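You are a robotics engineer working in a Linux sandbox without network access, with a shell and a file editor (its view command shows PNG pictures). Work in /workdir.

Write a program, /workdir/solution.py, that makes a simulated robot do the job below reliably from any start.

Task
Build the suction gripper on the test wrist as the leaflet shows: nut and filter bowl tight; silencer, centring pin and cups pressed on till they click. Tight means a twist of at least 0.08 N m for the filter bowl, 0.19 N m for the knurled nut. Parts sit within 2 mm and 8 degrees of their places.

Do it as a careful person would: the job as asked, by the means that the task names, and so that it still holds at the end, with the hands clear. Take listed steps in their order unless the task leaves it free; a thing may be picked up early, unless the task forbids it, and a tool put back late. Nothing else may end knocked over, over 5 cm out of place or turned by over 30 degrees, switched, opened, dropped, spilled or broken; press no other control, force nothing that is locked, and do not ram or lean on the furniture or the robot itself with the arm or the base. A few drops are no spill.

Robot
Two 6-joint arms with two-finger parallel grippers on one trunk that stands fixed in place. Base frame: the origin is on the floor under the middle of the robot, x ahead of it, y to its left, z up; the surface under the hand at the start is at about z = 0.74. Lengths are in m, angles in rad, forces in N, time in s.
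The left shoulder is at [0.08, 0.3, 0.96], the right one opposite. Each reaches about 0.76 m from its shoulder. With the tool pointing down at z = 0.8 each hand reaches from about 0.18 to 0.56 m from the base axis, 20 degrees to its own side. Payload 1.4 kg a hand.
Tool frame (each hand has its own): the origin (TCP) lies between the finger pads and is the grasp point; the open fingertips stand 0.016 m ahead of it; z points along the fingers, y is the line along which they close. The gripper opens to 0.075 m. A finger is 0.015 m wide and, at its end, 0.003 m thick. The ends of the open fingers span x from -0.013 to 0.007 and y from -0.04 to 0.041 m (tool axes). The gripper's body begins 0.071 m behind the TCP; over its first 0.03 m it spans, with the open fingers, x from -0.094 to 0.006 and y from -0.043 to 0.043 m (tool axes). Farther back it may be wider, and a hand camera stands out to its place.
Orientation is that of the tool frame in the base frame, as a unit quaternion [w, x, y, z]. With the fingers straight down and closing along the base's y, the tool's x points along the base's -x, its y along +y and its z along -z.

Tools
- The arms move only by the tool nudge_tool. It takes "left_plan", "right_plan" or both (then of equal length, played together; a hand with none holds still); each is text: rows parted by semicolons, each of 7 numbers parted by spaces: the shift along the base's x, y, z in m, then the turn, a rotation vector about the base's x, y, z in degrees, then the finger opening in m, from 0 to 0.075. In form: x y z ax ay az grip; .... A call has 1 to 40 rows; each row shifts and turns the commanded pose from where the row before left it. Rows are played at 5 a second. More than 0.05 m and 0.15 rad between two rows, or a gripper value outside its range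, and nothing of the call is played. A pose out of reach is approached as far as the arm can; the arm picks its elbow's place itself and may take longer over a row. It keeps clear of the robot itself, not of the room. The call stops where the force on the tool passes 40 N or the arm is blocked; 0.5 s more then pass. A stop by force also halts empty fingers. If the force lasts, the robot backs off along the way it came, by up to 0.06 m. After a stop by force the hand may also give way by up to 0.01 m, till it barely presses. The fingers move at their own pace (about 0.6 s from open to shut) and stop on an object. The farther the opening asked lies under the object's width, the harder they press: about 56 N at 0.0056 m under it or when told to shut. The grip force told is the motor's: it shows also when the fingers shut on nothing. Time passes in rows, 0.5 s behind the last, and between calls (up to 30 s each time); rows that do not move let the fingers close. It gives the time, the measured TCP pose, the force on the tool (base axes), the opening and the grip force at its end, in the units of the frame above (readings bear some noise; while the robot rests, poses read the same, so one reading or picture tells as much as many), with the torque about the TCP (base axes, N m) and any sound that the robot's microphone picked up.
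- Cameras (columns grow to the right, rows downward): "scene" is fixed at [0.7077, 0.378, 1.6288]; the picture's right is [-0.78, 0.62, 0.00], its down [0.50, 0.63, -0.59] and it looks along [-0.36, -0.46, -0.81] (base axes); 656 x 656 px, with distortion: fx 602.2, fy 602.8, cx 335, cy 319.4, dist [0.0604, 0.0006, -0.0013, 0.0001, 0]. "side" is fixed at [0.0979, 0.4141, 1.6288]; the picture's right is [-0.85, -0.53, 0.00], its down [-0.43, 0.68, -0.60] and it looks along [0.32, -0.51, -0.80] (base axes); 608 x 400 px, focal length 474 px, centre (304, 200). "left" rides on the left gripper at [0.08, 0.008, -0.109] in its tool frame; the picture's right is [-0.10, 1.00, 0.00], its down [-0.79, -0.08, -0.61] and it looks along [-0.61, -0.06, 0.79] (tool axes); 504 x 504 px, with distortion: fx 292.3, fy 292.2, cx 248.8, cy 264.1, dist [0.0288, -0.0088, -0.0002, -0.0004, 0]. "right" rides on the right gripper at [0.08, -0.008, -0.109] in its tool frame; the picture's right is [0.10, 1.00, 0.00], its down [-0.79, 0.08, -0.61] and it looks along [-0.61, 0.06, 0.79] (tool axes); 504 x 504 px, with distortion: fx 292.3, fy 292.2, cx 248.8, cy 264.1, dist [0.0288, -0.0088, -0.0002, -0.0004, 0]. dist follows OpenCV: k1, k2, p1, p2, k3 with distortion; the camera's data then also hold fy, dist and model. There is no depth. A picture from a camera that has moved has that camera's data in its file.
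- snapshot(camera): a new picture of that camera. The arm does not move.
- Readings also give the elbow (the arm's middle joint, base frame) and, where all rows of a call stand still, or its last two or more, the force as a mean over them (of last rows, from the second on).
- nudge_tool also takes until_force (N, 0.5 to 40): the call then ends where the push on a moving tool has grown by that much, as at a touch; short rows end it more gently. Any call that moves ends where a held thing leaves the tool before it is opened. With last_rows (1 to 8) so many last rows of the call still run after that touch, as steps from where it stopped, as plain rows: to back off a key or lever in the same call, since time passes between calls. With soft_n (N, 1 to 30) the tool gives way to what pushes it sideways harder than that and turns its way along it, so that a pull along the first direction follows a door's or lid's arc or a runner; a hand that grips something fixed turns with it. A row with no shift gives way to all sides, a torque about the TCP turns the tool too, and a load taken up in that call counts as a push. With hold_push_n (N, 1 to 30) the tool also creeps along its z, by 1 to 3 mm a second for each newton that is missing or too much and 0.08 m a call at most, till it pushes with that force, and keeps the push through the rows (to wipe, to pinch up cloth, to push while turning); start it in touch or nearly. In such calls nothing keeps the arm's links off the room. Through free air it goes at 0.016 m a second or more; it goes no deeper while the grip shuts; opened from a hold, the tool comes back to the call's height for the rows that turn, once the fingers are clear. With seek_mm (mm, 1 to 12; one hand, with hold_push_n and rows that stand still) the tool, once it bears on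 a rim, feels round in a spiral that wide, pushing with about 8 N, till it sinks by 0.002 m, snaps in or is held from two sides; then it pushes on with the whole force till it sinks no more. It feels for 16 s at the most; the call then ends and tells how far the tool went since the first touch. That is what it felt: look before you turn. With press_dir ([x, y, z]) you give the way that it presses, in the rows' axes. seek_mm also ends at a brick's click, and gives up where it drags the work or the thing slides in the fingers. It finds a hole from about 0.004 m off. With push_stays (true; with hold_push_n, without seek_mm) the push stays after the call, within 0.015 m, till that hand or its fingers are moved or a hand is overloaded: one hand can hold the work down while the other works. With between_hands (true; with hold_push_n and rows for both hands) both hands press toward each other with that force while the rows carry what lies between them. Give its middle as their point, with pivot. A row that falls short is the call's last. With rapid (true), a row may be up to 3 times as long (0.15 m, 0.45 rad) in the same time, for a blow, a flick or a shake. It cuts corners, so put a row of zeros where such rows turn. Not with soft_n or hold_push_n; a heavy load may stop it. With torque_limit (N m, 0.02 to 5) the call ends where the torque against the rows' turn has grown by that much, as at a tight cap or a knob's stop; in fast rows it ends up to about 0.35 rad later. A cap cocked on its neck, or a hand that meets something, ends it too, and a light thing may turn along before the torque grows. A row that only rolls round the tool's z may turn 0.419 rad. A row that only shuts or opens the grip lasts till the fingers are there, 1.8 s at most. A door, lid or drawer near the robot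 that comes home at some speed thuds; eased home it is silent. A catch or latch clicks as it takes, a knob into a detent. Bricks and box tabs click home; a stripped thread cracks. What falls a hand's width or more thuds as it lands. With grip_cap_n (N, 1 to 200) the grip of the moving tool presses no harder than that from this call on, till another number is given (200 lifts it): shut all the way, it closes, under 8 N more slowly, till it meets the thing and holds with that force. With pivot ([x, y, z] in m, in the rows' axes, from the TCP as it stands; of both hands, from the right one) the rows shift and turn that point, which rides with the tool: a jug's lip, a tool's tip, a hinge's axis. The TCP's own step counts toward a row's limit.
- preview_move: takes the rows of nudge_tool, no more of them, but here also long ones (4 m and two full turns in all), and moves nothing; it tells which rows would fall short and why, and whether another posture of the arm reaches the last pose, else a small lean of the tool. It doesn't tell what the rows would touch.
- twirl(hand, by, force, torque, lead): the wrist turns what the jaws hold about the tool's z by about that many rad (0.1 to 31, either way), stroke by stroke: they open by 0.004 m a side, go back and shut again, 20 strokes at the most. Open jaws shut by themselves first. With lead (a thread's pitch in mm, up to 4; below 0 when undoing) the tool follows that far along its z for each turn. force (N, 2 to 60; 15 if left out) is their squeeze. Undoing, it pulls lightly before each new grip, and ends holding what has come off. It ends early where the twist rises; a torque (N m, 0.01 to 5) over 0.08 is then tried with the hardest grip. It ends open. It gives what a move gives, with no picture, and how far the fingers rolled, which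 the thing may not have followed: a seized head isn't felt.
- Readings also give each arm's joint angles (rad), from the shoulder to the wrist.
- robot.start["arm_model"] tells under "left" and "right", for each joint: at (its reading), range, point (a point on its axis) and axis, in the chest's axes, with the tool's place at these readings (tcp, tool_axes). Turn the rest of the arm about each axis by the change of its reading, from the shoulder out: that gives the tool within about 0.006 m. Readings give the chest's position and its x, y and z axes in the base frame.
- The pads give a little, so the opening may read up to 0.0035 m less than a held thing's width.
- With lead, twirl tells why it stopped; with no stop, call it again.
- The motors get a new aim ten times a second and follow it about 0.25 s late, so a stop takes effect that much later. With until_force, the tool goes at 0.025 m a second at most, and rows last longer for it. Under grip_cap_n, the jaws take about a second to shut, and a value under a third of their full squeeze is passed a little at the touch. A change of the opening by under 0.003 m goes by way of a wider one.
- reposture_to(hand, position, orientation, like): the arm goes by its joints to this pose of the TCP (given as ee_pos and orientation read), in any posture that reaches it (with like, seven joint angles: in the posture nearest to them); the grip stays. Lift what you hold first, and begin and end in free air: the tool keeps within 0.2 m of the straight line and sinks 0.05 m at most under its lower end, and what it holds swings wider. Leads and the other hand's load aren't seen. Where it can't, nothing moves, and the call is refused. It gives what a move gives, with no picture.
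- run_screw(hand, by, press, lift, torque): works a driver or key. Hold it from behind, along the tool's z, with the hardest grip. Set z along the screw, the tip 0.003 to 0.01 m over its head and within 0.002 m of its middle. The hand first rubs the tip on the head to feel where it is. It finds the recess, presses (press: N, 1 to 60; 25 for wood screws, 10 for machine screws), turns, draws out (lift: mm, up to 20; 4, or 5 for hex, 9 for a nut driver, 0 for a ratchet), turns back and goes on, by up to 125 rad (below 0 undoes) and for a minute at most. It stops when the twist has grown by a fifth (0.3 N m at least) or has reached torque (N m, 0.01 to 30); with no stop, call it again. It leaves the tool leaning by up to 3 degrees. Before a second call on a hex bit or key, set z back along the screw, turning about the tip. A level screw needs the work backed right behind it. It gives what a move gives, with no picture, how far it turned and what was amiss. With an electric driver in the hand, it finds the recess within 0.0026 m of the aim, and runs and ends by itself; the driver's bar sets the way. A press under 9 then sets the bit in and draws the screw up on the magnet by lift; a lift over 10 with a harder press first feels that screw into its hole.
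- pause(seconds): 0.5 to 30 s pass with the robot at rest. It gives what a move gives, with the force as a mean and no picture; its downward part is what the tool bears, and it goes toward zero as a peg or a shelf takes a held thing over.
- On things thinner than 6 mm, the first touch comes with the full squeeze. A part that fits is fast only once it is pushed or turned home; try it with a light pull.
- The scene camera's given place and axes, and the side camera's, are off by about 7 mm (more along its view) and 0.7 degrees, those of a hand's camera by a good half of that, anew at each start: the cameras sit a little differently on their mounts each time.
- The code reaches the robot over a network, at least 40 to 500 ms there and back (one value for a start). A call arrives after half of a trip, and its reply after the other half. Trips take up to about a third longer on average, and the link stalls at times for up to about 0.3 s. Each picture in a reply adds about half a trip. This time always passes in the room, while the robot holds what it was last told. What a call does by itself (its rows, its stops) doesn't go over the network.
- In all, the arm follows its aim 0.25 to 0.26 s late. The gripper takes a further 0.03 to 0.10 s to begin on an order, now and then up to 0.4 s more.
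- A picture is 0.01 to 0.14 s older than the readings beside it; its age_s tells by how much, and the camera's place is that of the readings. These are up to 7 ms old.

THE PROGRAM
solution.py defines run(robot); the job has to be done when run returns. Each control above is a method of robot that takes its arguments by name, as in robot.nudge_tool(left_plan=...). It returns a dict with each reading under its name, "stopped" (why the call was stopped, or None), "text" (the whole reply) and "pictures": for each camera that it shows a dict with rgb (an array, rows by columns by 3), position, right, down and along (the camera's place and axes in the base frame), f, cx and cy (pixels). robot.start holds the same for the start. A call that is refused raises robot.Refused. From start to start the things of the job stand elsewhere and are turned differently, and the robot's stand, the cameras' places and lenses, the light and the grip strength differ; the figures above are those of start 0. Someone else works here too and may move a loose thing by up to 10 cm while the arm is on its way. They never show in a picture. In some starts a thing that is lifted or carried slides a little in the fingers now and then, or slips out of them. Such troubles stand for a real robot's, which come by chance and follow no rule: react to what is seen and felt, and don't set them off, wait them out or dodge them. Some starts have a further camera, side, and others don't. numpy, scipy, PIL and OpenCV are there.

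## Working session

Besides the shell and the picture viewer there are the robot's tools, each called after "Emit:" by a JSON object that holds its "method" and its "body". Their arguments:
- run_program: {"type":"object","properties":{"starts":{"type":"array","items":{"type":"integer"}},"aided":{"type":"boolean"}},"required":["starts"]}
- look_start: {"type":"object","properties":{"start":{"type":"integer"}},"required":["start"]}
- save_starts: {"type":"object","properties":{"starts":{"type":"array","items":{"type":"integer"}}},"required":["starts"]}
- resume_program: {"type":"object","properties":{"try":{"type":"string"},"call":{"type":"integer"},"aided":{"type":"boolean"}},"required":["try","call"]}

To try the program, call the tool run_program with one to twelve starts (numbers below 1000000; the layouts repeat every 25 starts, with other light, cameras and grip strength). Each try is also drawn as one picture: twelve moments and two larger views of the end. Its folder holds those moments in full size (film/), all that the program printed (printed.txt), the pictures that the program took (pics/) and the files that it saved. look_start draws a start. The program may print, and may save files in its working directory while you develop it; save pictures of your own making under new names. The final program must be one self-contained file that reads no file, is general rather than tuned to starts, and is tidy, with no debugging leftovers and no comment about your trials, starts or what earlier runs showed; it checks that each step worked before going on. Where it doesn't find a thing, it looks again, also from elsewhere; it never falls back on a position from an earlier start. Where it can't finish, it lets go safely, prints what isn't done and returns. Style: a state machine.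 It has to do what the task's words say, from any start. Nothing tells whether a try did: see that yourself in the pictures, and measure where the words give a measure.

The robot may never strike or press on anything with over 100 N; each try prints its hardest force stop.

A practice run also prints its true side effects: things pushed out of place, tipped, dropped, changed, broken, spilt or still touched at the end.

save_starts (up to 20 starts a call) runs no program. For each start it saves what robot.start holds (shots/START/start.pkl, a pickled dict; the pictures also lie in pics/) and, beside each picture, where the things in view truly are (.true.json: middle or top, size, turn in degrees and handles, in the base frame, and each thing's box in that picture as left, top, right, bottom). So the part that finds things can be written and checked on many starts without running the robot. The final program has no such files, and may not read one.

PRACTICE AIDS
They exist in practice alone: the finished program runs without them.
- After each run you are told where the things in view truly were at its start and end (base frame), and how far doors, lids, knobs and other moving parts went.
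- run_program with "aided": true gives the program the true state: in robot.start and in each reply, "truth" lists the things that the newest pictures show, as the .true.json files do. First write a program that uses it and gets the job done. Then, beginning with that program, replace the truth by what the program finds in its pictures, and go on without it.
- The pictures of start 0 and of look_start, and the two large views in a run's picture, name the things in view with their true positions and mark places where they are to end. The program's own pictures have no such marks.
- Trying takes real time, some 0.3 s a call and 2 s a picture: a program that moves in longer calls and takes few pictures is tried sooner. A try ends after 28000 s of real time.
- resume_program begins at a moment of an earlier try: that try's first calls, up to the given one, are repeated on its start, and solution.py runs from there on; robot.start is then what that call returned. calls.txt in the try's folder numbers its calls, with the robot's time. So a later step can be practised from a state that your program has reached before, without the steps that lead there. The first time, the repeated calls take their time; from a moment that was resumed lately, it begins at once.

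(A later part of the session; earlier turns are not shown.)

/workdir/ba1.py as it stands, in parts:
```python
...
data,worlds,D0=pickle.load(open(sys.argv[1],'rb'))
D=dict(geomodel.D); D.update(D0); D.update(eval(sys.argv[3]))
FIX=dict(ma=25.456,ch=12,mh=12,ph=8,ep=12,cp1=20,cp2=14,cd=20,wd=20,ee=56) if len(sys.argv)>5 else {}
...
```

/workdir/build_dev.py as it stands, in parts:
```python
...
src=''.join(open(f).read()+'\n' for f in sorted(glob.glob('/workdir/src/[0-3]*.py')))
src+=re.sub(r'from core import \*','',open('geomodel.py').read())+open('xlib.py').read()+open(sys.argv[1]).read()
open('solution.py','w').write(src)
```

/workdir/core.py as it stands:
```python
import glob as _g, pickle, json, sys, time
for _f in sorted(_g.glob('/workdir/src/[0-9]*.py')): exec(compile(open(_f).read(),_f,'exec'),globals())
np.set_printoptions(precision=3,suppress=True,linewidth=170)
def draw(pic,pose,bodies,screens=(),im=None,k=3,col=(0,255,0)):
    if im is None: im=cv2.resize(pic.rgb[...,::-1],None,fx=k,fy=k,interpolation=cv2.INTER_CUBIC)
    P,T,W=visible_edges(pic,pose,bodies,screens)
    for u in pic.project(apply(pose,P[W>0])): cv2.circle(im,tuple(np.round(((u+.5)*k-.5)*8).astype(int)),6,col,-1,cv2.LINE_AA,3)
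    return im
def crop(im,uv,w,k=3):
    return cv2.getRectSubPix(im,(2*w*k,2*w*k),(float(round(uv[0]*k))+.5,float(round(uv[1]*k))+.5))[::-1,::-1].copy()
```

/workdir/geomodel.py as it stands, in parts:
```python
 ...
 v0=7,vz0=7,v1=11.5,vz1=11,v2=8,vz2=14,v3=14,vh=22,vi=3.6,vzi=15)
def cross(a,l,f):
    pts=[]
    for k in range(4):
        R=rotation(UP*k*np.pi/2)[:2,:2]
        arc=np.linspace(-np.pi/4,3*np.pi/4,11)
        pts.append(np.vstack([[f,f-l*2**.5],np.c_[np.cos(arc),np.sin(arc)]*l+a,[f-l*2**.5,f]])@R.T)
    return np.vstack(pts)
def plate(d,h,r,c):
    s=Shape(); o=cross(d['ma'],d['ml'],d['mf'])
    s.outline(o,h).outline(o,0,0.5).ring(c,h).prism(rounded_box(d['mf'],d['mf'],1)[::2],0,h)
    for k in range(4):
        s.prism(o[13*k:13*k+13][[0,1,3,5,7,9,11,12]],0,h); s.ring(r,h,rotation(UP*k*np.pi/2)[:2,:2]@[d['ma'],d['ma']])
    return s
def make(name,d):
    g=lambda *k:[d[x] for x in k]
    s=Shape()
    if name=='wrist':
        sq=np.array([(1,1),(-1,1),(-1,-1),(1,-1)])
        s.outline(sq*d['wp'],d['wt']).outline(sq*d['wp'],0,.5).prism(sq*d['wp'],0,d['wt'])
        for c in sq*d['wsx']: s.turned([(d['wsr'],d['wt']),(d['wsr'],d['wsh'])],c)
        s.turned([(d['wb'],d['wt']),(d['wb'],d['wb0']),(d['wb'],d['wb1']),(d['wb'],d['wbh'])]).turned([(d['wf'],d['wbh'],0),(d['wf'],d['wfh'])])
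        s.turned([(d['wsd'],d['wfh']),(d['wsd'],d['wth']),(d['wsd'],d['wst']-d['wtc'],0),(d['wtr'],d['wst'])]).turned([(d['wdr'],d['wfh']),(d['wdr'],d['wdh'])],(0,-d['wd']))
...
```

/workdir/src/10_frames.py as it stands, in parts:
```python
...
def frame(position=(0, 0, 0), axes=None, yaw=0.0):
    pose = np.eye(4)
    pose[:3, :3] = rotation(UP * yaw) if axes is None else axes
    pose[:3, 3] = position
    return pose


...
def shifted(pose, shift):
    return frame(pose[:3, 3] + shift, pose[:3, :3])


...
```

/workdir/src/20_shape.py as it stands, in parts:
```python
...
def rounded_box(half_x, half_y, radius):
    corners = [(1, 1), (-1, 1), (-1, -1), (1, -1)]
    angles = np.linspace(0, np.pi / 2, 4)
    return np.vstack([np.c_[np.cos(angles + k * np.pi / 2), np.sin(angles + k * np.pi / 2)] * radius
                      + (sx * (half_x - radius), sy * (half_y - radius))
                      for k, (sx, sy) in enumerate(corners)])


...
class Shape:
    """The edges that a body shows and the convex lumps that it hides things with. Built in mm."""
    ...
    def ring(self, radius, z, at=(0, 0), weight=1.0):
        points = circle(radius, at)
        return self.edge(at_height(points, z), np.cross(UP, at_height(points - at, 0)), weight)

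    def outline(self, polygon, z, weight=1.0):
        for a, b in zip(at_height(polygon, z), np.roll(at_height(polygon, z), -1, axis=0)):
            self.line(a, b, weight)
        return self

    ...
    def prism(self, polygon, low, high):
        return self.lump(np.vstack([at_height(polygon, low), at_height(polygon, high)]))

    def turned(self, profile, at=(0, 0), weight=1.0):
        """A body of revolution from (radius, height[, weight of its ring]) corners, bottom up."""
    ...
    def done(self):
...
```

View /workdir/v/p.png

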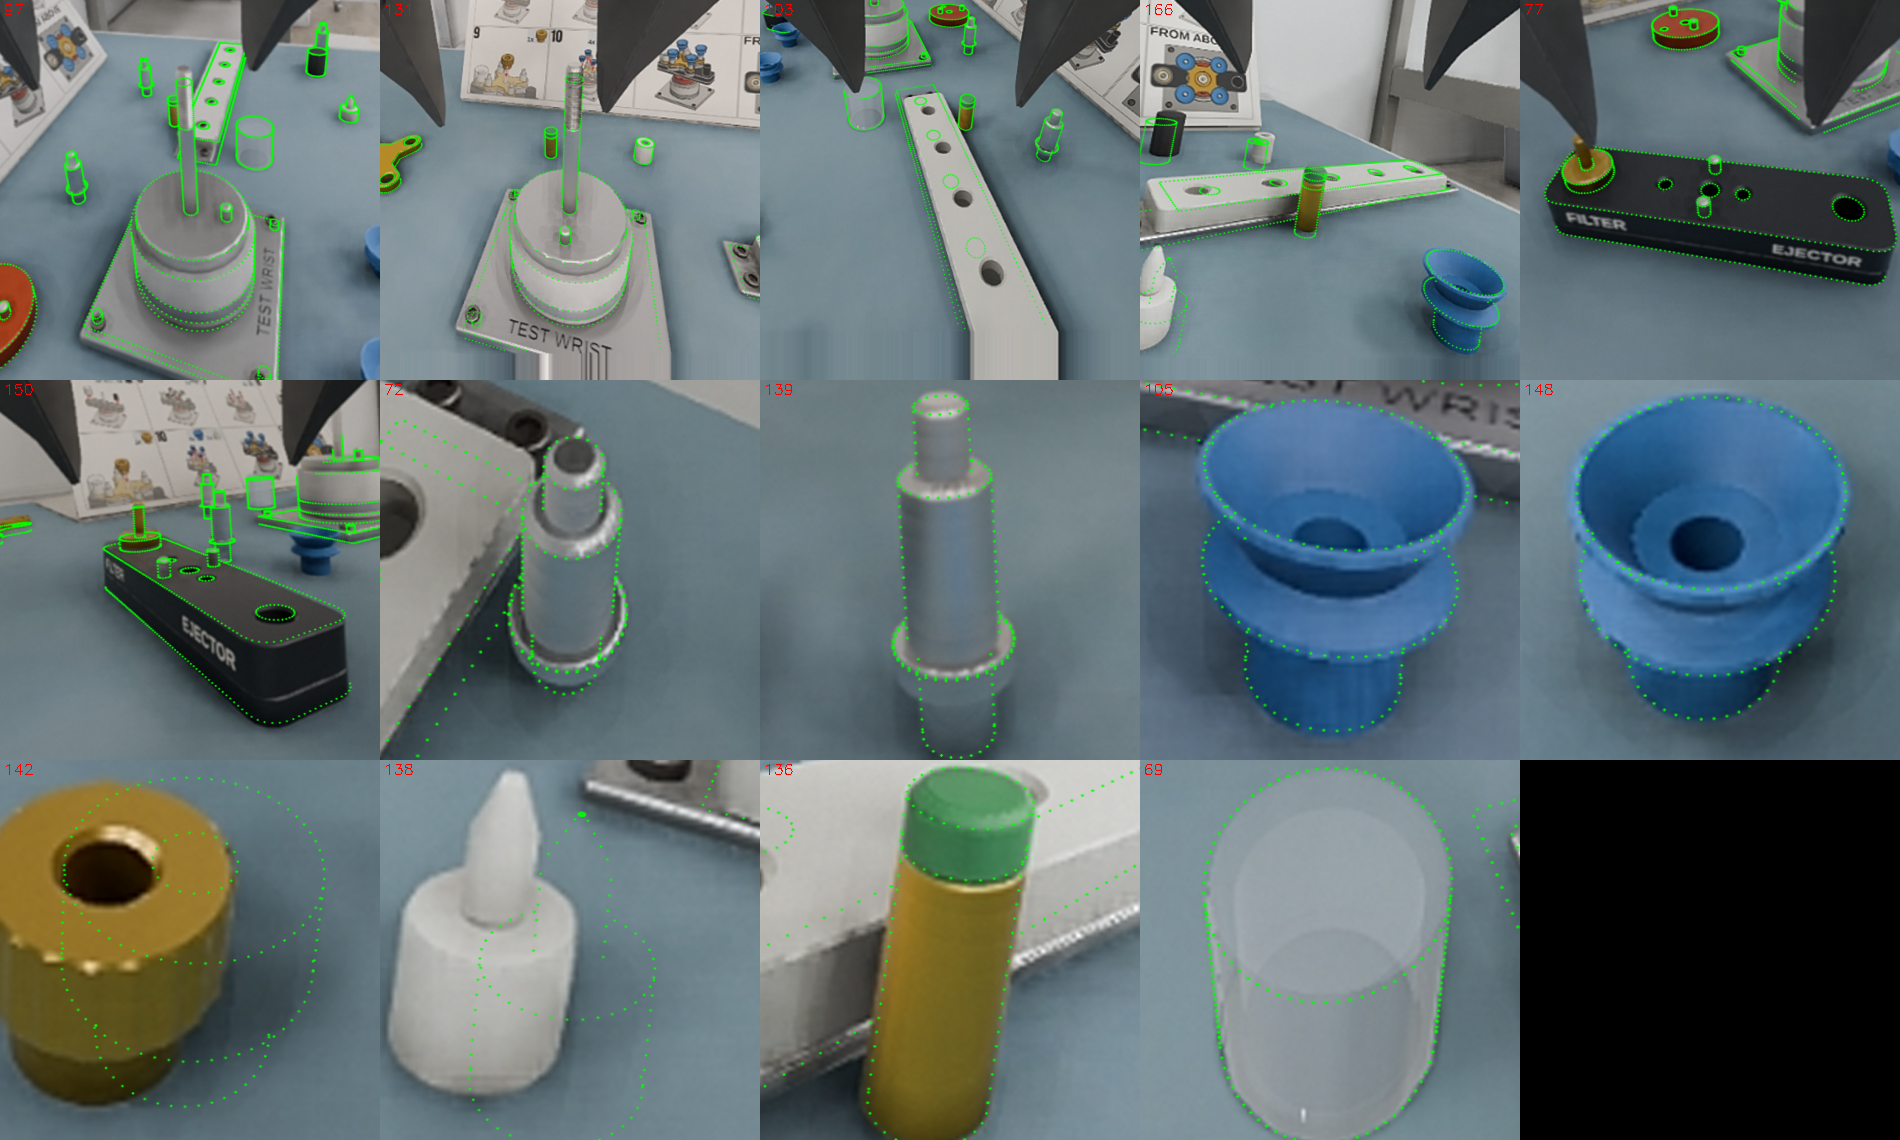

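```bash
cd /workdir; python3 - <<'E'
import re
s=open('geomodel.py').read()
a=s.index('D=dict(');b=s.index('def cross')
s=s[:a]+'''D=dict(wp=50,wt=8,wsx=44,wsr=4,wsh=12,wb=35,wb0=14.3,wb1=22.4,wbh=46,wf=31.5,wfh=55,wfc=1,wsd=3.92,wst=140,wtr=2.6,wtc=2.2,wth=112,wd=20,wdr=2.9,wdh=63,
 kl=96,kw=16,kh=20,kf=110,kfh=4,kp=40,kr=4.8,
 cr=28,ch=12,cpr=3,cph=19,chr=4,cdr=3,cp1=20,cp2=14,cd=20,cc=0.6,
 el=72,ew=18,ec=8,eh=22,ehr=4,edr=3,ep=12,epr=2.5,eph=29,ee=56,ecr=6,ebr=11,ebh=27.5,esr=2.8,esh=44,
 ma=25.456,ml=10,mf=21.1,mh=12,mr=5,mc=4,mpr=2.5,ph=8,pr=6,pc=4,
 nr=5.7,ng=5.7,nz=25,nh=30,nc=0.8, fr=7.5,fi=2.9,fh=20, sr=9.8,sh=28, br=14.3,bh=33,
 t0=4.8,t1=7.9,t2=6,t3=3.45,tz0=10,tz1=13.5,tz2=35.5,th=45,tc=1,
 u0=8.5,u1=12.1,uz=9,uh=22,ui=4,uc=0.8, p0=7.4,pz=12.2,p1=2.95,pz1=20,p2=1,pz2=24,
 v0=8,vz0=9,v1=13,vz1=12.2,v2=9.2,vz2=16,v3=13.7,vh=22,vi=3.5,vzi=16,v4=13)
FOOT=1.2
'''+s[b:]
a=s.index('def make');b=s.index('NAMES=')
s=s[:a]+'''def make(name,d,z=FOOT):
    g=lambda *k:[d[x] for x in k]
    top=lambda r,h,c:[(r,h-c,.5),(r-c,h,.5)]
    s=Shape(); sq=np.array([(1,1),(-1,1),(-1,-1),(1,-1)])
    if name=='wrist':
        s.outline(sq*d['wp'],d['wt']).outline(sq*d['wp'],z,.5).prism(sq*d['wp'],0,d['wt'])
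        for c in sq*d['wsx']: s.turned([(d['wsr'],d['wt'],0),(d['wsr'],d['wsh'])],c)
        s.turned([(d['wb'],d['wt']),(d['wb'],d['wb0']),(d['wb'],d['wb1']),(d['wb'],d['wbh'])]).turned([(d['wf'],d['wbh'],0)]+top(*g('wf','wfh','wfc')))
        s.turned([(d['wsd'],d['wfh']),(d['wsd'],d['wth']),(d['wsd'],d['wst']-d['wtc'],0),(d['wtr'],d['wst'])]).turned([(d['wdr'],d['wfh'])]+top(d['wdr'],d['wdh'],.8),(0,-d['wd']))
    if name=='rack':
        s.outline(sq*g('kl','kw'),d['kh']).prism(sq*g('kl','kw'),0,d['kh']).outline(sq*g('kf','kw'),d['kfh']).prism(sq*g('kf','kw'),0,d['kfh'])
        for k in range(-2,3): s.ring(d['kr'],d['kh'],(k*d['kp'],0))
    if name=='coupling':
        s.turned([(d['cr'],z)]+top(*g('cr','ch','cc'))).ring(d['chr'],d['ch']).ring(d['cdr'],d['ch'],(0,-d['cd']))
        for x in (-d['cp1'],d['cp2']): s.turned([(d['cpr'],d['ch'])]+top(d['cpr'],d['cph'],.8),(x,0))
    if name=='ejector body':
        o=rounded_box(*g('el','ew','ec')); h=d['eh']
        s.outline(o,h).outline(o,z,.5).prism(o,0,h).ring(d['ehr'],h).ring(d['ecr'],h,(d['ee'],0))
        for x in (-d['cp1'],d['cp2']): s.ring(d['edr'],h,(x,0))
        for y in (-d['ep'],d['ep']): s.turned([(d['epr'],h)]+top(d['epr'],d['eph'],.8),(0,y))
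        s.turned([(d['ebr'],h),(d['ebr'],d['ebh']),(d['esr'],d['ebh'])]+top(d['esr'],d['esh'],.8),(-d['ee'],0))
    if name=='manifold':
        s=plate(d,*g('mh','mr','mc'),z)
        for y in (-d['ep'],d['ep']): s.ring(d['mpr'],d['mh'],(0,y))
    if name=='keeper plate': s=plate(d,*g('ph','pr','pc'),z)
    if name=='nozzle cartridge': s.turned([(d['nr'],z),(d['nr'],d['nz'],0),(d['ng'],d['nz'])]+top(*g('ng','nh','nc')))
    if name=='filter element': s.turned([(d['fr'],z),g('fr','fh')]).ring(*g('fi','fh'))
    if name=='silencer': s.turned([(d['sr'],z),g('sr','sh')])
    if name=='filter bowl': s.turned([(d['br'],z),g('br','bh')])
    if name=='cup stem': s.turned([(d['t0'],z),(*g('t0','tz0'),0),(*g('t1','tz0'),.5),g('t1','tz1'),(*g('t2','tz1'),0)]+top(*g('t2','tz2','tc'))+[(*g('t3','tz2'),0)]+top(*g('t3','th','tc')))
    if name=='knurled nut': s.turned([(d['u0'],z),(*g('u0','uz'),0),g('u1','uz')]+top(*g('u1','uh','uc'))).ring(*g('ui','uh'))
    if name=='centring pin': s.turned([(d['p0'],z),g('p0','pz'),(*g('p1','pz'),0),(*g('p1','pz1'),0),g('p2','pz2')])
    if name=='suction cup': s.turned([(d['v0'],z),(*g('v0','vz0'),0),g('v1','vz1'),(*g('v2','vz2'),0),g('v3','vh')])
    return s.done()
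'''+s[b:]
s=s.replace("def plate(d,h,r,c):","def plate(d,h,r,c,z):").replace("outline(o,0,0.5)","outline(o,z,0.5)")
open('geomodel.py','w').write(s)
s=open('ba1.py').read()
s=s.replace("D.update(D0); ","D.update(D0 if sys.argv[1]!='ba1.pkl' else {}); ").replace("T0={s:","""if sys.argv[1]=='ba1.pkl':
    for d in data: d['pose']=d['pose']@frame((0,0,-.0012))
    for s,B in worlds.items(): B[-1][1]=shifted(B[-2][1],(.024,-.21,0))
T0={s:""")
open('ba1.py','w').write(s)
E
time python3 ba1.py ba1.pkl ba2.pkl "{}" "[2,2,'r',1.5,1.5,1,1,1,.8,.8]" fix > ba2.log 2>&1; tail -n 9 ba2.log
```

```text
1 0.611 0.341 0.9
0.8 0.561 0.3 0.43
0.8 0.567 0.303 0.38
{'wp': 49.74, 'wt': 7.98, 'wsx': 44.26, 'wsr': 4.1, 'wsh': 11.68, 'wb': 34.98, 'wb0': 14.31, 'wb1': 22.43, 'wbh': 46.1, 'wf': 31.39, 'wfh': 55.1, 'wfc': 0.21, 'wsd': 3.92, 'wst': 141.05, 'wtr': 4.02, 'wtc': 1.73, 'wth': 112.15, 'wd': 20.0, 'wdr': 2.82, 'wdh': 63.48, 'kl': 98.65, 'kw': 16.71, 'kh': 15.71, 'kf': 112.45, 'kfh': 3.79, 'kp': 39.79, 'kr': 4.54, 'cr': 27.78, 'ch': 12.0, 'cpr': 2.99, 'cph': 19.43, 'chr': 3.97, 'cdr': 3.0, 'cp1': 20.0, 'cp2': 14.0, 'cd': 20.0, 'cc': -0.08, 'el': 71.97, 'ew': 17.95, 'ec': 7.86, 'eh': 22.09, 'ehr': 3.87, 'edr': 2.93, 'ep': 12.0, 'epr': 2.54, 'eph': 29.53, 'ee': 56.0, 'ecr': 5.92, 'ebr': 11.0, 'ebh': 27.5, 'esr': 2.74, 'esh': 44.21, 'ma': 25.46, 'ml': 10.0, 'mf': 21.14, 'mh': 12.0, 'mr': 4.91, 'mc': 3.97, 'mpr': 2.5, 'ph': 8.0, 'pr': 6.0, 'pc': 3.96, 'nr': 5.42, 'ng': 5.68, 'nz': 24.93, 'nh': 29.35, 'nc': 0.0, 'fr': 7.52, 'fi': 2.88, 'fh': 20.05, 'sr': 9.63, 'sh': 27.85, 'br': 14.33, 'bh': 32.66, 't0': 4.62, 't1': 7.78, 't2': 5.95, 't3': 3.46, 'tz0': 10.53, 'tz1': 13.56, 'tz2': 34.93, 'th': 44.29, 'tc': -0.01, 'u0': 8.51, 'u1': 11.98, 'uz': 10.83, 'uh': 22.05, 'ui': 3.97, 'uc': -0.12, 'p0':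 7.41, 'pz': 12.17, 'p1': 2.99, 'pz1': 20.45, 'p2': 0.25, 'pz2': 25.46, 'v0': 7.97, 'vz0': 9.12, 'v1': 13.0, 'vz1': 12.37, 'v2': 9.69, 'vz2': 16.06, 'v3': 13.85, 'vh': 22.45, 'vi': 3.5, 'vzi': 16.0, 'v4': 13.0}
0 [(array([ 492.82 , -103.068]), np.float64(-90.0)), (array([ 517.591, -315.066]), np.float64(-90.03))] rms 0.10386773078044839
1 [(array([ 493.062, -303.014]), np.float64(-89.97)), (array([ 517.448, -515.291]), np.float64(-90.06))] rms 0.080639331727629
12 [(array([492.866,  -3.159]), np.float64(-89.9)), (array([ 517.261, -213.06 ]), np.float64(-90.02))] rms 0.10376337373959099
13 [(array([492.867,  -3.033]), np.float64(-89.85)), (array([ 517.118, -214.329]), np.float64(-89.84))] rms 0.07220992998397102
23 [(array([492.998,  -2.752]), np.float64(-89.92)), (array([ 517.52 , -212.761]), np.float64(-90.03))] rms 0.07204582340591441
real	7m20.316s
user	8m40.029s
sys	0m10.555s
```

```bash
cd /workdir && ls && wc -l src/*.py *.py
```

```text
ba0.pkl
ba0.py
ba1.pkl
ba1.py
ba2.log
ba2.pkl
build_dev.py
core.py
geo.py
geomodel.py
pics
runs
shots
show_ba.py
solution.py
src
start0
survey.py
util.py
v
x_views.py
xlib.py
    9 src/00_head.py
   75 src/10_frames.py
  116 src/20_shape.py
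  173 src/30_picture.py
   28 ba0.py
   83 ba1.py
    4 build_dev.py
   10 core.py
   28 geo.py
   72 geomodel.py
   15 show_ba.py
  458 solution.py
   12 survey.py
   24 util.py
   45 x_views.py
   56 xlib.py
 1208 total
```

```bash
cd /workdir && cat src/00_head.py src/10_frames.py src/20_shape.py src/30_picture.py
```

```text
import cv2
import numpy as np
from scipy.spatial import ConvexHull
from scipy.spatial.transform import Rotation

PIXEL_ORIGIN = 0.5
FAINT_EDGE = 0.05

EDGE_NOISE = 1.0
# ---------------------------------------------------------------- frames

MM = 0.001
DEG = np.pi / 180
UP = np.array([0.0, 0.0, 1.0])
TABLE = 0.74


def unit(v):
    return v / np.maximum(np.linalg.norm(v, axis=-1, keepdims=True), 1e-12)


def wrap(angle, period=2 * np.pi):
    return (angle + period / 2) % period - period / 2


def rotation(vector):
    return cv2.Rodrigues(np.array(vector, float))[0]


def rotation_vector(matrix):
    return Rotation.from_matrix(matrix).as_rotvec()


def frame(position=(0, 0, 0), axes=None, yaw=0.0):
    pose = np.eye(4)
    pose[:3, :3] = rotation(UP * yaw) if axes is None else axes
    pose[:3, 3] = position
    return pose


def inverse(pose):
    return frame(-pose[:3, :3].T @ pose[:3, 3], pose[:3, :3].T)


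def apply(pose, points):
    return np.asarray(points) @ pose[:3, :3].T + pose[:3, 3]


def shifted(pose, shift):
    return frame(pose[:3, 3] + shift, pose[:3, :3])


def nudged(pose, step):
    """The pose after a small shift and turn, both in its own axes."""
    return pose @ frame(step[:3], rotation(step[3:]))


def step_between(pose, other):
    relative = inverse(pose) @ other
    return np.r_[relative[:3, 3], rotation_vector(relative[:3, :3])]


def skew(v):
    return np.array([[0, -v[2], v[1]], [v[2], 0, -v[0]], [-v[1], v[0], 0]])


def adjoint(pose):
    """Takes a small step in the pose's own axes to the same step in the outer frame."""
    axes = pose[:3, :3]
    return np.block([[axes, skew(pose[:3, 3]) @ axes], [np.zeros((3, 3)), axes]])


def yaw_of(pose):
    return np.arctan2(pose[1, 0] - pose[0, 1], pose[0, 0] + pose[1, 1])


def lean_of(pose):
    return np.arccos(np.clip(pose[2, 2], -1, 1))


def spread(shift, turn):
    """Covariance of a small step, from deviations in mm and degrees."""
    return np.diag(np.r_[np.broadcast_to(shift, 3) * MM, np.broadcast_to(turn, 3) * DEG] ** 2)

# ---------------------------------------------------------------- solid models

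FACES = 20


def circle(radius, at=(0, 0), count=None, start=0.0, sweep=2 * np.pi):
    count = count or int(np.clip(5 * radius, 14, 80))
    angles = start + sweep * (np.arange(count) + 0.5) / count
    return np.c_[np.cos(angles), np.sin(angles)] * radius + at


def rounded_box(half_x, half_y, radius):
    corners = [(1, 1), (-1, 1), (-1, -1), (1, -1)]
    angles = np.linspace(0, np.pi / 2, 4)
    return np.vstack([np.c_[np.cos(angles + k * np.pi / 2), np.sin(angles + k * np.pi / 2)] * radius
                      + (sx * (half_x - radius), sy * (half_y - radius))
                      for k, (sx, sy) in enumerate(corners)])


def at_height(points, z):
    return np.c_[points, np.full(len(points), float(z))]


class Shape:
    """The edges that a body shows and the convex lumps that it hides things with. Built in mm."""

    def __init__(self):
        self.edges, self.walls, self.lumps, self.corners = [], [], [], []

    def edge(self, points, tangents, weight=1.0):
        self.edges.append(np.c_[points * MM, unit(tangents), np.full(len(points), weight)])
        return self

    def line(self, a, b, weight=1.0, pitch=2.0):
        a, b = np.array(a, float), np.array(b, float)
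        count = max(1, int(round(np.linalg.norm(b - a) / pitch)))
        along = (np.arange(count)[:, None] + 0.5) / count
        return self.edge(a + along * (b - a), np.tile(b - a, (count, 1)), weight)

    def ring(self, radius, z, at=(0, 0), weight=1.0):
        points = circle(radius, at)
        return self.edge(at_height(points, z), np.cross(UP, at_height(points - at, 0)), weight)

    def outline(self, polygon, z, weight=1.0):
        for a, b in zip(at_height(polygon, z), np.roll(at_height(polygon, z), -1, axis=0)):
            self.line(a, b, weight)
        return self

    def lump(self, points):
        planes = ConvexHull(points).equations
        planes = planes[np.unique(planes.round(3) + 0.0, axis=0, return_index=True)[1]]
        self.lumps.append(np.resize(planes * (1, 1, 1, MM), (FACES, 4)))
        self.corners.append(np.asarray(points) * MM)
        return self

    def prism(self, polygon, low, high):
        return self.lump(np.vstack([at_height(polygon, low), at_height(polygon, high)]))

    def turned(self, profile, at=(0, 0), weight=1.0):
        """A body of revolution from (radius, height[, weight of its ring]) corners, bottom up."""
        for corner in profile:
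            if corner[2:] != (0,):
                self.ring(corner[0], corner[1], at, weight * (corner[2:] or (1,))[0])
        for (r0, z0, *_), (r1, z1, *_) in zip(profile, profile[1:]):
            if z1 - z0 > 0.2:
                count = max(1, int(round((z1 - z0) / 1.3)))
                along = (np.arange(count) + 0.5) / count
                self.walls += [(at[0] * MM, at[1] * MM, (r0 + s * (r1 - r0)) * MM, (z0 + s * (z1 - z0)) * MM,
                                (r1 - r0) / (z1 - z0), weight) for s in along]
                self.lump(np.vstack([at_height(circle(r0, at, 16), z0), at_height(circle(r1, at, 16), z1)]))
        return self

    def done(self):
        self.edges = np.vstack(self.edges) if self.edges else np.zeros((0, 7))
        self.walls = np.array(self.walls).reshape(-1, 6)
        self.lumps = np.array(self.lumps)
        self.corners = np.vstack(self.corners)
        self.middle = (self.corners.min(0) + self.corners.max(0)) / 2
        self.size = np.linalg.norm(self.corners - self.middle, axis=1).max()
        self.height = self.corners[:, 2].max()
        self.radius = np.linalg.norm(self.corners[:, :2], axis=1).max()
        return self

    def outline_from(self, eye):
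        """Edge points, their tangents and weights, with the round walls' contours as seen from eye."""
        centre, radius, z, slope, weight = self.walls[:, :2], *self.walls[:, 2:].T
        toward = eye[:2] - centre
        cosine = (radius + slope * (eye[2] - z)) / np.maximum(np.linalg.norm(toward, axis=1), 1e-9)
        rows = [self.edges]
        for side in (-1, 1):
            angle = np.arctan2(toward[:, 1], toward[:, 0]) + side * np.arccos(np.clip(cosine, -1, 1))
            out = np.c_[np.cos(angle), np.sin(angle)]
            rows.append(np.c_[centre + out * radius[:, None], z, unit(np.c_[out * slope[:, None], np.ones(len(z))]),
                              weight * (np.abs(cosine) < 0.98)])
        rows = np.vstack(rows)
        return rows[:, :3], rows[:, 3:6], rows[:, 6]

    def hides(self, eye, points, margin):
        """Which points the body, grown by margin, hides from eye."""
        hidden = np.zeros(len(points), bool)
        rays = points - eye
        along = np.clip(rays @ (self.middle - eye) / (rays ** 2).sum(1), 0, 1)
        near = np.linalg.norm(eye + along[:, None] * rays - self.middle, axis=1) < self.size + max(margin, 0)
        if near.any():
            start = (self.lumps[..., :3] @ eye + self.lumps[..., 3] - margin)[..., None]
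            rate = self.lumps[..., :3] @ rays[near].T
            crossing = -start / np.where(np.abs(rate) < 1e-12, 1e-12, rate)
            enter = np.where(rate <= -1e-12, crossing, 0).max(1)
            leave = np.where(rate > -1e-12, crossing, 1).min(1)
            hidden[near] = (enter < leave).any(0)
        return hidden

    def distance(self, points):
        """About how far the points lie outside the body."""
        return (self.lumps[..., :3] @ points.T + self.lumps[..., 3:]).max(1).min(0)

# ---------------------------------------------------------------- pictures and model fitting

class Picture:
    """One camera picture. Points are given in the camera's frame: right, down, along."""

    def __init__(self, data):
        self.rgb = np.asarray(data["rgb"])
        self.pose = frame(data["position"], Rotation.from_matrix(
            np.array([data["right"], data["down"], data["along"]], float).T).as_matrix())
        self.focal = np.array([data["f"], data.get("fy", data["f"])], float)
        self.centre = np.array([data["cx"], data["cy"]], float) - PIXEL_ORIGIN
        self.dist = np.array(data.get("dist", np.zeros(5)), float)
        self.extent = np.array(self.rgb.shape[1::-1])
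        light = np.log(self.rgb.astype(np.float32) + 25)
        grey = light.mean(2, keepdims=True)
        self.tones = cv2.GaussianBlur(grey + 2.0 * (light - grey), (0, 0), 0.6)

    def project(self, points):
        depth = np.maximum(points[..., 2], 1e-3)
        x, y = np.clip(points[..., 0] / depth, -1.6, 1.6), np.clip(points[..., 1] / depth, -1.6, 1.6)
        k1, k2, p1, p2, k3 = self.dist
        r2 = x * x + y * y
        gain = 1 + r2 * (k1 + r2 * (k2 + r2 * k3))
        return np.stack([x * gain + 2 * p1 * x * y + p2 * (r2 + 2 * x * x),
                         y * gain + p1 * (r2 + 2 * y * y) + 2 * p2 * x * y], -1) * self.focal + self.centre

    def rays(self, pixels):
        matrix = np.array([[self.focal[0], 0, self.centre[0]], [0, self.focal[1], self.centre[1]], [0, 0, 1]])
        flat = cv2.undistortPoints(np.array(pixels, float).reshape(-1, 1, 2), matrix, self.dist).reshape(-1, 2)
        return unit(np.c_[flat, np.ones(len(flat))])

    def shows(self, points, border=3):
        pixels = self.project(points)
        return (points[..., 2] > 0.02) & (pixels > border).all(-1) & (pixels < self.extent - 1 - border).all(-1)

    def sample(self, pixels, image=None):
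        pixels = pixels.astype(np.float32)
        return cv2.remap(self.tones if image is None else image, pixels[..., 0], pixels[..., 1],
                         cv2.INTER_CUBIC, borderMode=cv2.BORDER_REPLICATE)

    def contrast(self, pixels, normals, offsets):
        """How fast the colour changes across each edge point, at evenly spaced offsets along its normal."""
        pitch = offsets[1] - offsets[0]
        offsets = np.r_[offsets[0] - pitch, offsets, offsets[-1] + pitch]
        line = pixels[:, None] + offsets[None, :, None] * normals[:, None]
        along = normals[:, None, ::-1] * (1, -1)
        tones = sum(self.sample(line + k * along) for k in (-1, 0, 1)) / 3
        return np.linalg.norm(tones[:, 2:] - tones[:, :-2], axis=2) / (2 * pitch)


def visible_edges(picture, pose, bodies, screens=()):
    """Edge points of bodies (shape, pose in the model) that show with the model at pose in the camera.

    screens are further bodies (shape, pose in the camera) that may stand in the way.
    """
    eye = inverse(pose)[:3, 3]
    rows = []
    for shape, place in bodies:
        points, tangents, weights = shape.outline_from(apply(inverse(place), eye))
        rows.append(np.c_[apply(place, points), tangents @ place[:3, :3].T, weights])
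    rows = np.vstack(rows)
    keep = (rows[:, 6] > 0) & picture.shows(apply(pose, rows[:, :3]))
    covers = [(shape, place, -0.15 * MM) for shape, place in bodies]
    covers += [(shape, inverse(pose) @ place, 0.8 * MM) for shape, place in screens]
    for shape, place, margin in covers:
        back = inverse(place)
        keep[keep] = ~shape.hides(apply(back, eye), apply(back, rows[keep, :3]), margin)
    return rows[:, :3], rows[:, 3:6], rows[:, 6] * keep


def edge_pixels(picture, pose, points, tangents):
    pixels = picture.project(apply(pose, points))
    along = unit(picture.project(apply(pose, points + 0.1 * MM * tangents)) - pixels)
    return pixels, along[:, ::-1] * (1, -1)


def nearest_edges(picture, pixels, normals, width):
    """Offset of the likeliest colour edge near each pixel, and how far it can be trusted (0 to 1)."""
    offsets = np.arange(-np.ceil(2.5 * width + 1), np.ceil(2.5 * width + 1) + 0.1, 0.5)
    contrast = picture.contrast(pixels, normals, offsets)
    inner = contrast[:, 1:-1]
    peak = (inner >= contrast[:, :-2]) & (inner > contrast[:, 2:])
    strength = inner ** 2 / (inner ** 2 + FAINT_EDGE ** 2)
    score = peak * strength * inner ** 0.3 * np.exp(-0.5 * (offsets[1:-1] / (1.3 * width)) ** 2)
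    best, row = score.argmax(1), np.arange(len(pixels))
    before, here, after = (contrast[row, best + k] for k in range(3))
    fraction = np.clip((before - after) / np.minimum(2 * (before - 2 * here + after), -1e-9), -0.5, 0.5)
    return offsets[best + 1] + 0.5 * fraction, (peak * strength)[row, best]


def edge_maps(picture):
    """For each of eight directions, how much each pixel looks like an edge with that normal."""
    if not hasattr(picture, "maps"):
        gx, gy = (cv2.Sobel(picture.tones, cv2.CV_32F, *order) / 8 for order in ((1, 0), (0, 1)))
        xx, xy, yy = (gx * gx).sum(2), (gx * gy).sum(2), (gy * gy).sum(2)
        norm = xx + yy + FAINT_EDGE ** 2
        picture.maps = [cv2.GaussianBlur(np.maximum((xx - yy) * np.cos(a) + 2 * xy * np.sin(a), -0.3 * norm) / norm,
                                         (0, 0), 0.8).astype(np.float32) for a in np.arange(8) * np.pi / 4]
    return picture.maps


def shift_scores(picture, pixels, normals, weights, reach):
    """How well the edge points fit the picture for each whole shift of up to reach pixels."""
    maps = edge_maps(picture)
    scores = np.zeros((2 * reach + 1, 2 * reach + 1), np.float32)
    bins = np.round(np.arctan2(normals[:, 1], normals[:, 0]) * 8 / np.pi).astype(int) % 8
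    for (u, v), k, weight in zip(np.round(pixels).astype(int) - reach, bins, weights):
        patch = maps[k][max(v, 0):v + 2 * reach + 1, max(u, 0):u + 2 * reach + 1]
        scores[max(-v, 0):, max(-u, 0):][:patch.shape[0], :patch.shape[1]] += np.float32(weight) * patch
    return scores / max(weights.sum(), 1e-9)


def pixel_rates(picture, pose, points):
    """How the pixels of the model's points move with a small step of the model: (n, 2, 6)."""
    seen = apply(pose, points)
    pixels = picture.project(seen)
    rates = np.stack([picture.project(seen + 1e-5 * axis) - pixels for axis in pose[:3, :3].T], -1) / 1e-5
    return np.concatenate([rates, np.cross(points[:, None], rates)], -1)


class Fit:
    """A model's pose in a camera, refined on the picture's edges from a guess of known covariance."""

    def __init__(self, picture, bodies, guess, covariance, screens=(), start=None, widths=(2.5, 1.5, 1.0, 0.7)):
        prior = np.linalg.inv(covariance)
        self.pose = guess if start is None else start
        self.info, self.covariance = np.zeros((6, 6)), covariance
        self.support, self.count = 0.0, 0.0
        for width in widths:
            points, tangents, weights = visible_edges(picture, self.pose, bodies, screens)
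            points, tangents, weights = (a[weights > 0] for a in (points, tangents, weights))
            if len(points) < 8:
                break
            pixels, normals = edge_pixels(picture, self.pose, points, tangents)
            offsets, trust = nearest_edges(picture, pixels, normals, width)
            rates = np.einsum("ni,nij->nj", normals, pixel_rates(picture, self.pose, points))
            pull = step_between(self.pose, guess)
            step = np.zeros(6)
            for _ in range(5):
                agree = 1 / (1 + ((offsets - rates @ step) / (0.7 * width)) ** 2) ** 1.5
                weight = weights * trust * agree / max(EDGE_NOISE, width) ** 2
                self.info = rates.T @ (weight[:, None] * rates)
                step = np.linalg.solve(self.info + prior, rates.T @ (weight * offsets) + prior @ pull)
            self.pose = nudged(self.pose, step)
            self.covariance = np.linalg.inv(self.info + prior)
            self.count = weights.sum()
            self.support = (weights * trust * agree).sum() / self.count
        miss = step_between(self.pose, guess)
        self.surprise = miss @ prior @ miss


def likely_starts(picture, bodies, guess, covariance, screens=(), most=2):
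    """Poses near the guess at which the model's edges, shifted as a whole, best meet the picture's."""
    points, tangents, weights = visible_edges(picture, guess, bodies, screens)
    points, tangents, weights = (a[weights > 0] for a in (points, tangents, weights))
    if len(points) < 8:
        return [guess]
    rate = np.average(pixel_rates(picture, guess, points), axis=0, weights=weights)
    blur = rate @ covariance @ rate.T + 0.5 * np.eye(2)
    reach = int(np.clip(3.5 * np.sqrt(blur.diagonal().max()), 3, 60))
    scores = shift_scores(picture, *edge_pixels(picture, guess, points, tangents), weights, reach)
    shifts = np.stack(np.meshgrid(*[np.arange(-reach, reach + 1)] * 2), -1)
    scores = scores - 0.008 * np.einsum("...i,ij,...j", shifts, np.linalg.inv(blur), shifts).astype(np.float32)
    peaks = np.flatnonzero(scores == cv2.dilate(scores, np.ones((5, 5))))
    peaks = peaks[np.argsort(-scores.flat[peaks])[:most]]
    return [nudged(guess, covariance @ rate.T @ np.linalg.solve(blur, shifts.reshape(-1, 2)[k])) for k in peaks]


def find(picture, bodies, guess, covariance, screens=(), most=2, widths=(2.5, 1.5, 1.0, 0.7)):
    fits = [Fit(picture, bodies, guess, covariance, screens, start, widths)
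            for start in likely_starts(picture, bodies, guess, covariance, screens, most)]
    return max(fits, key=lambda fit: fit.support - 0.002 * fit.surprise)
```

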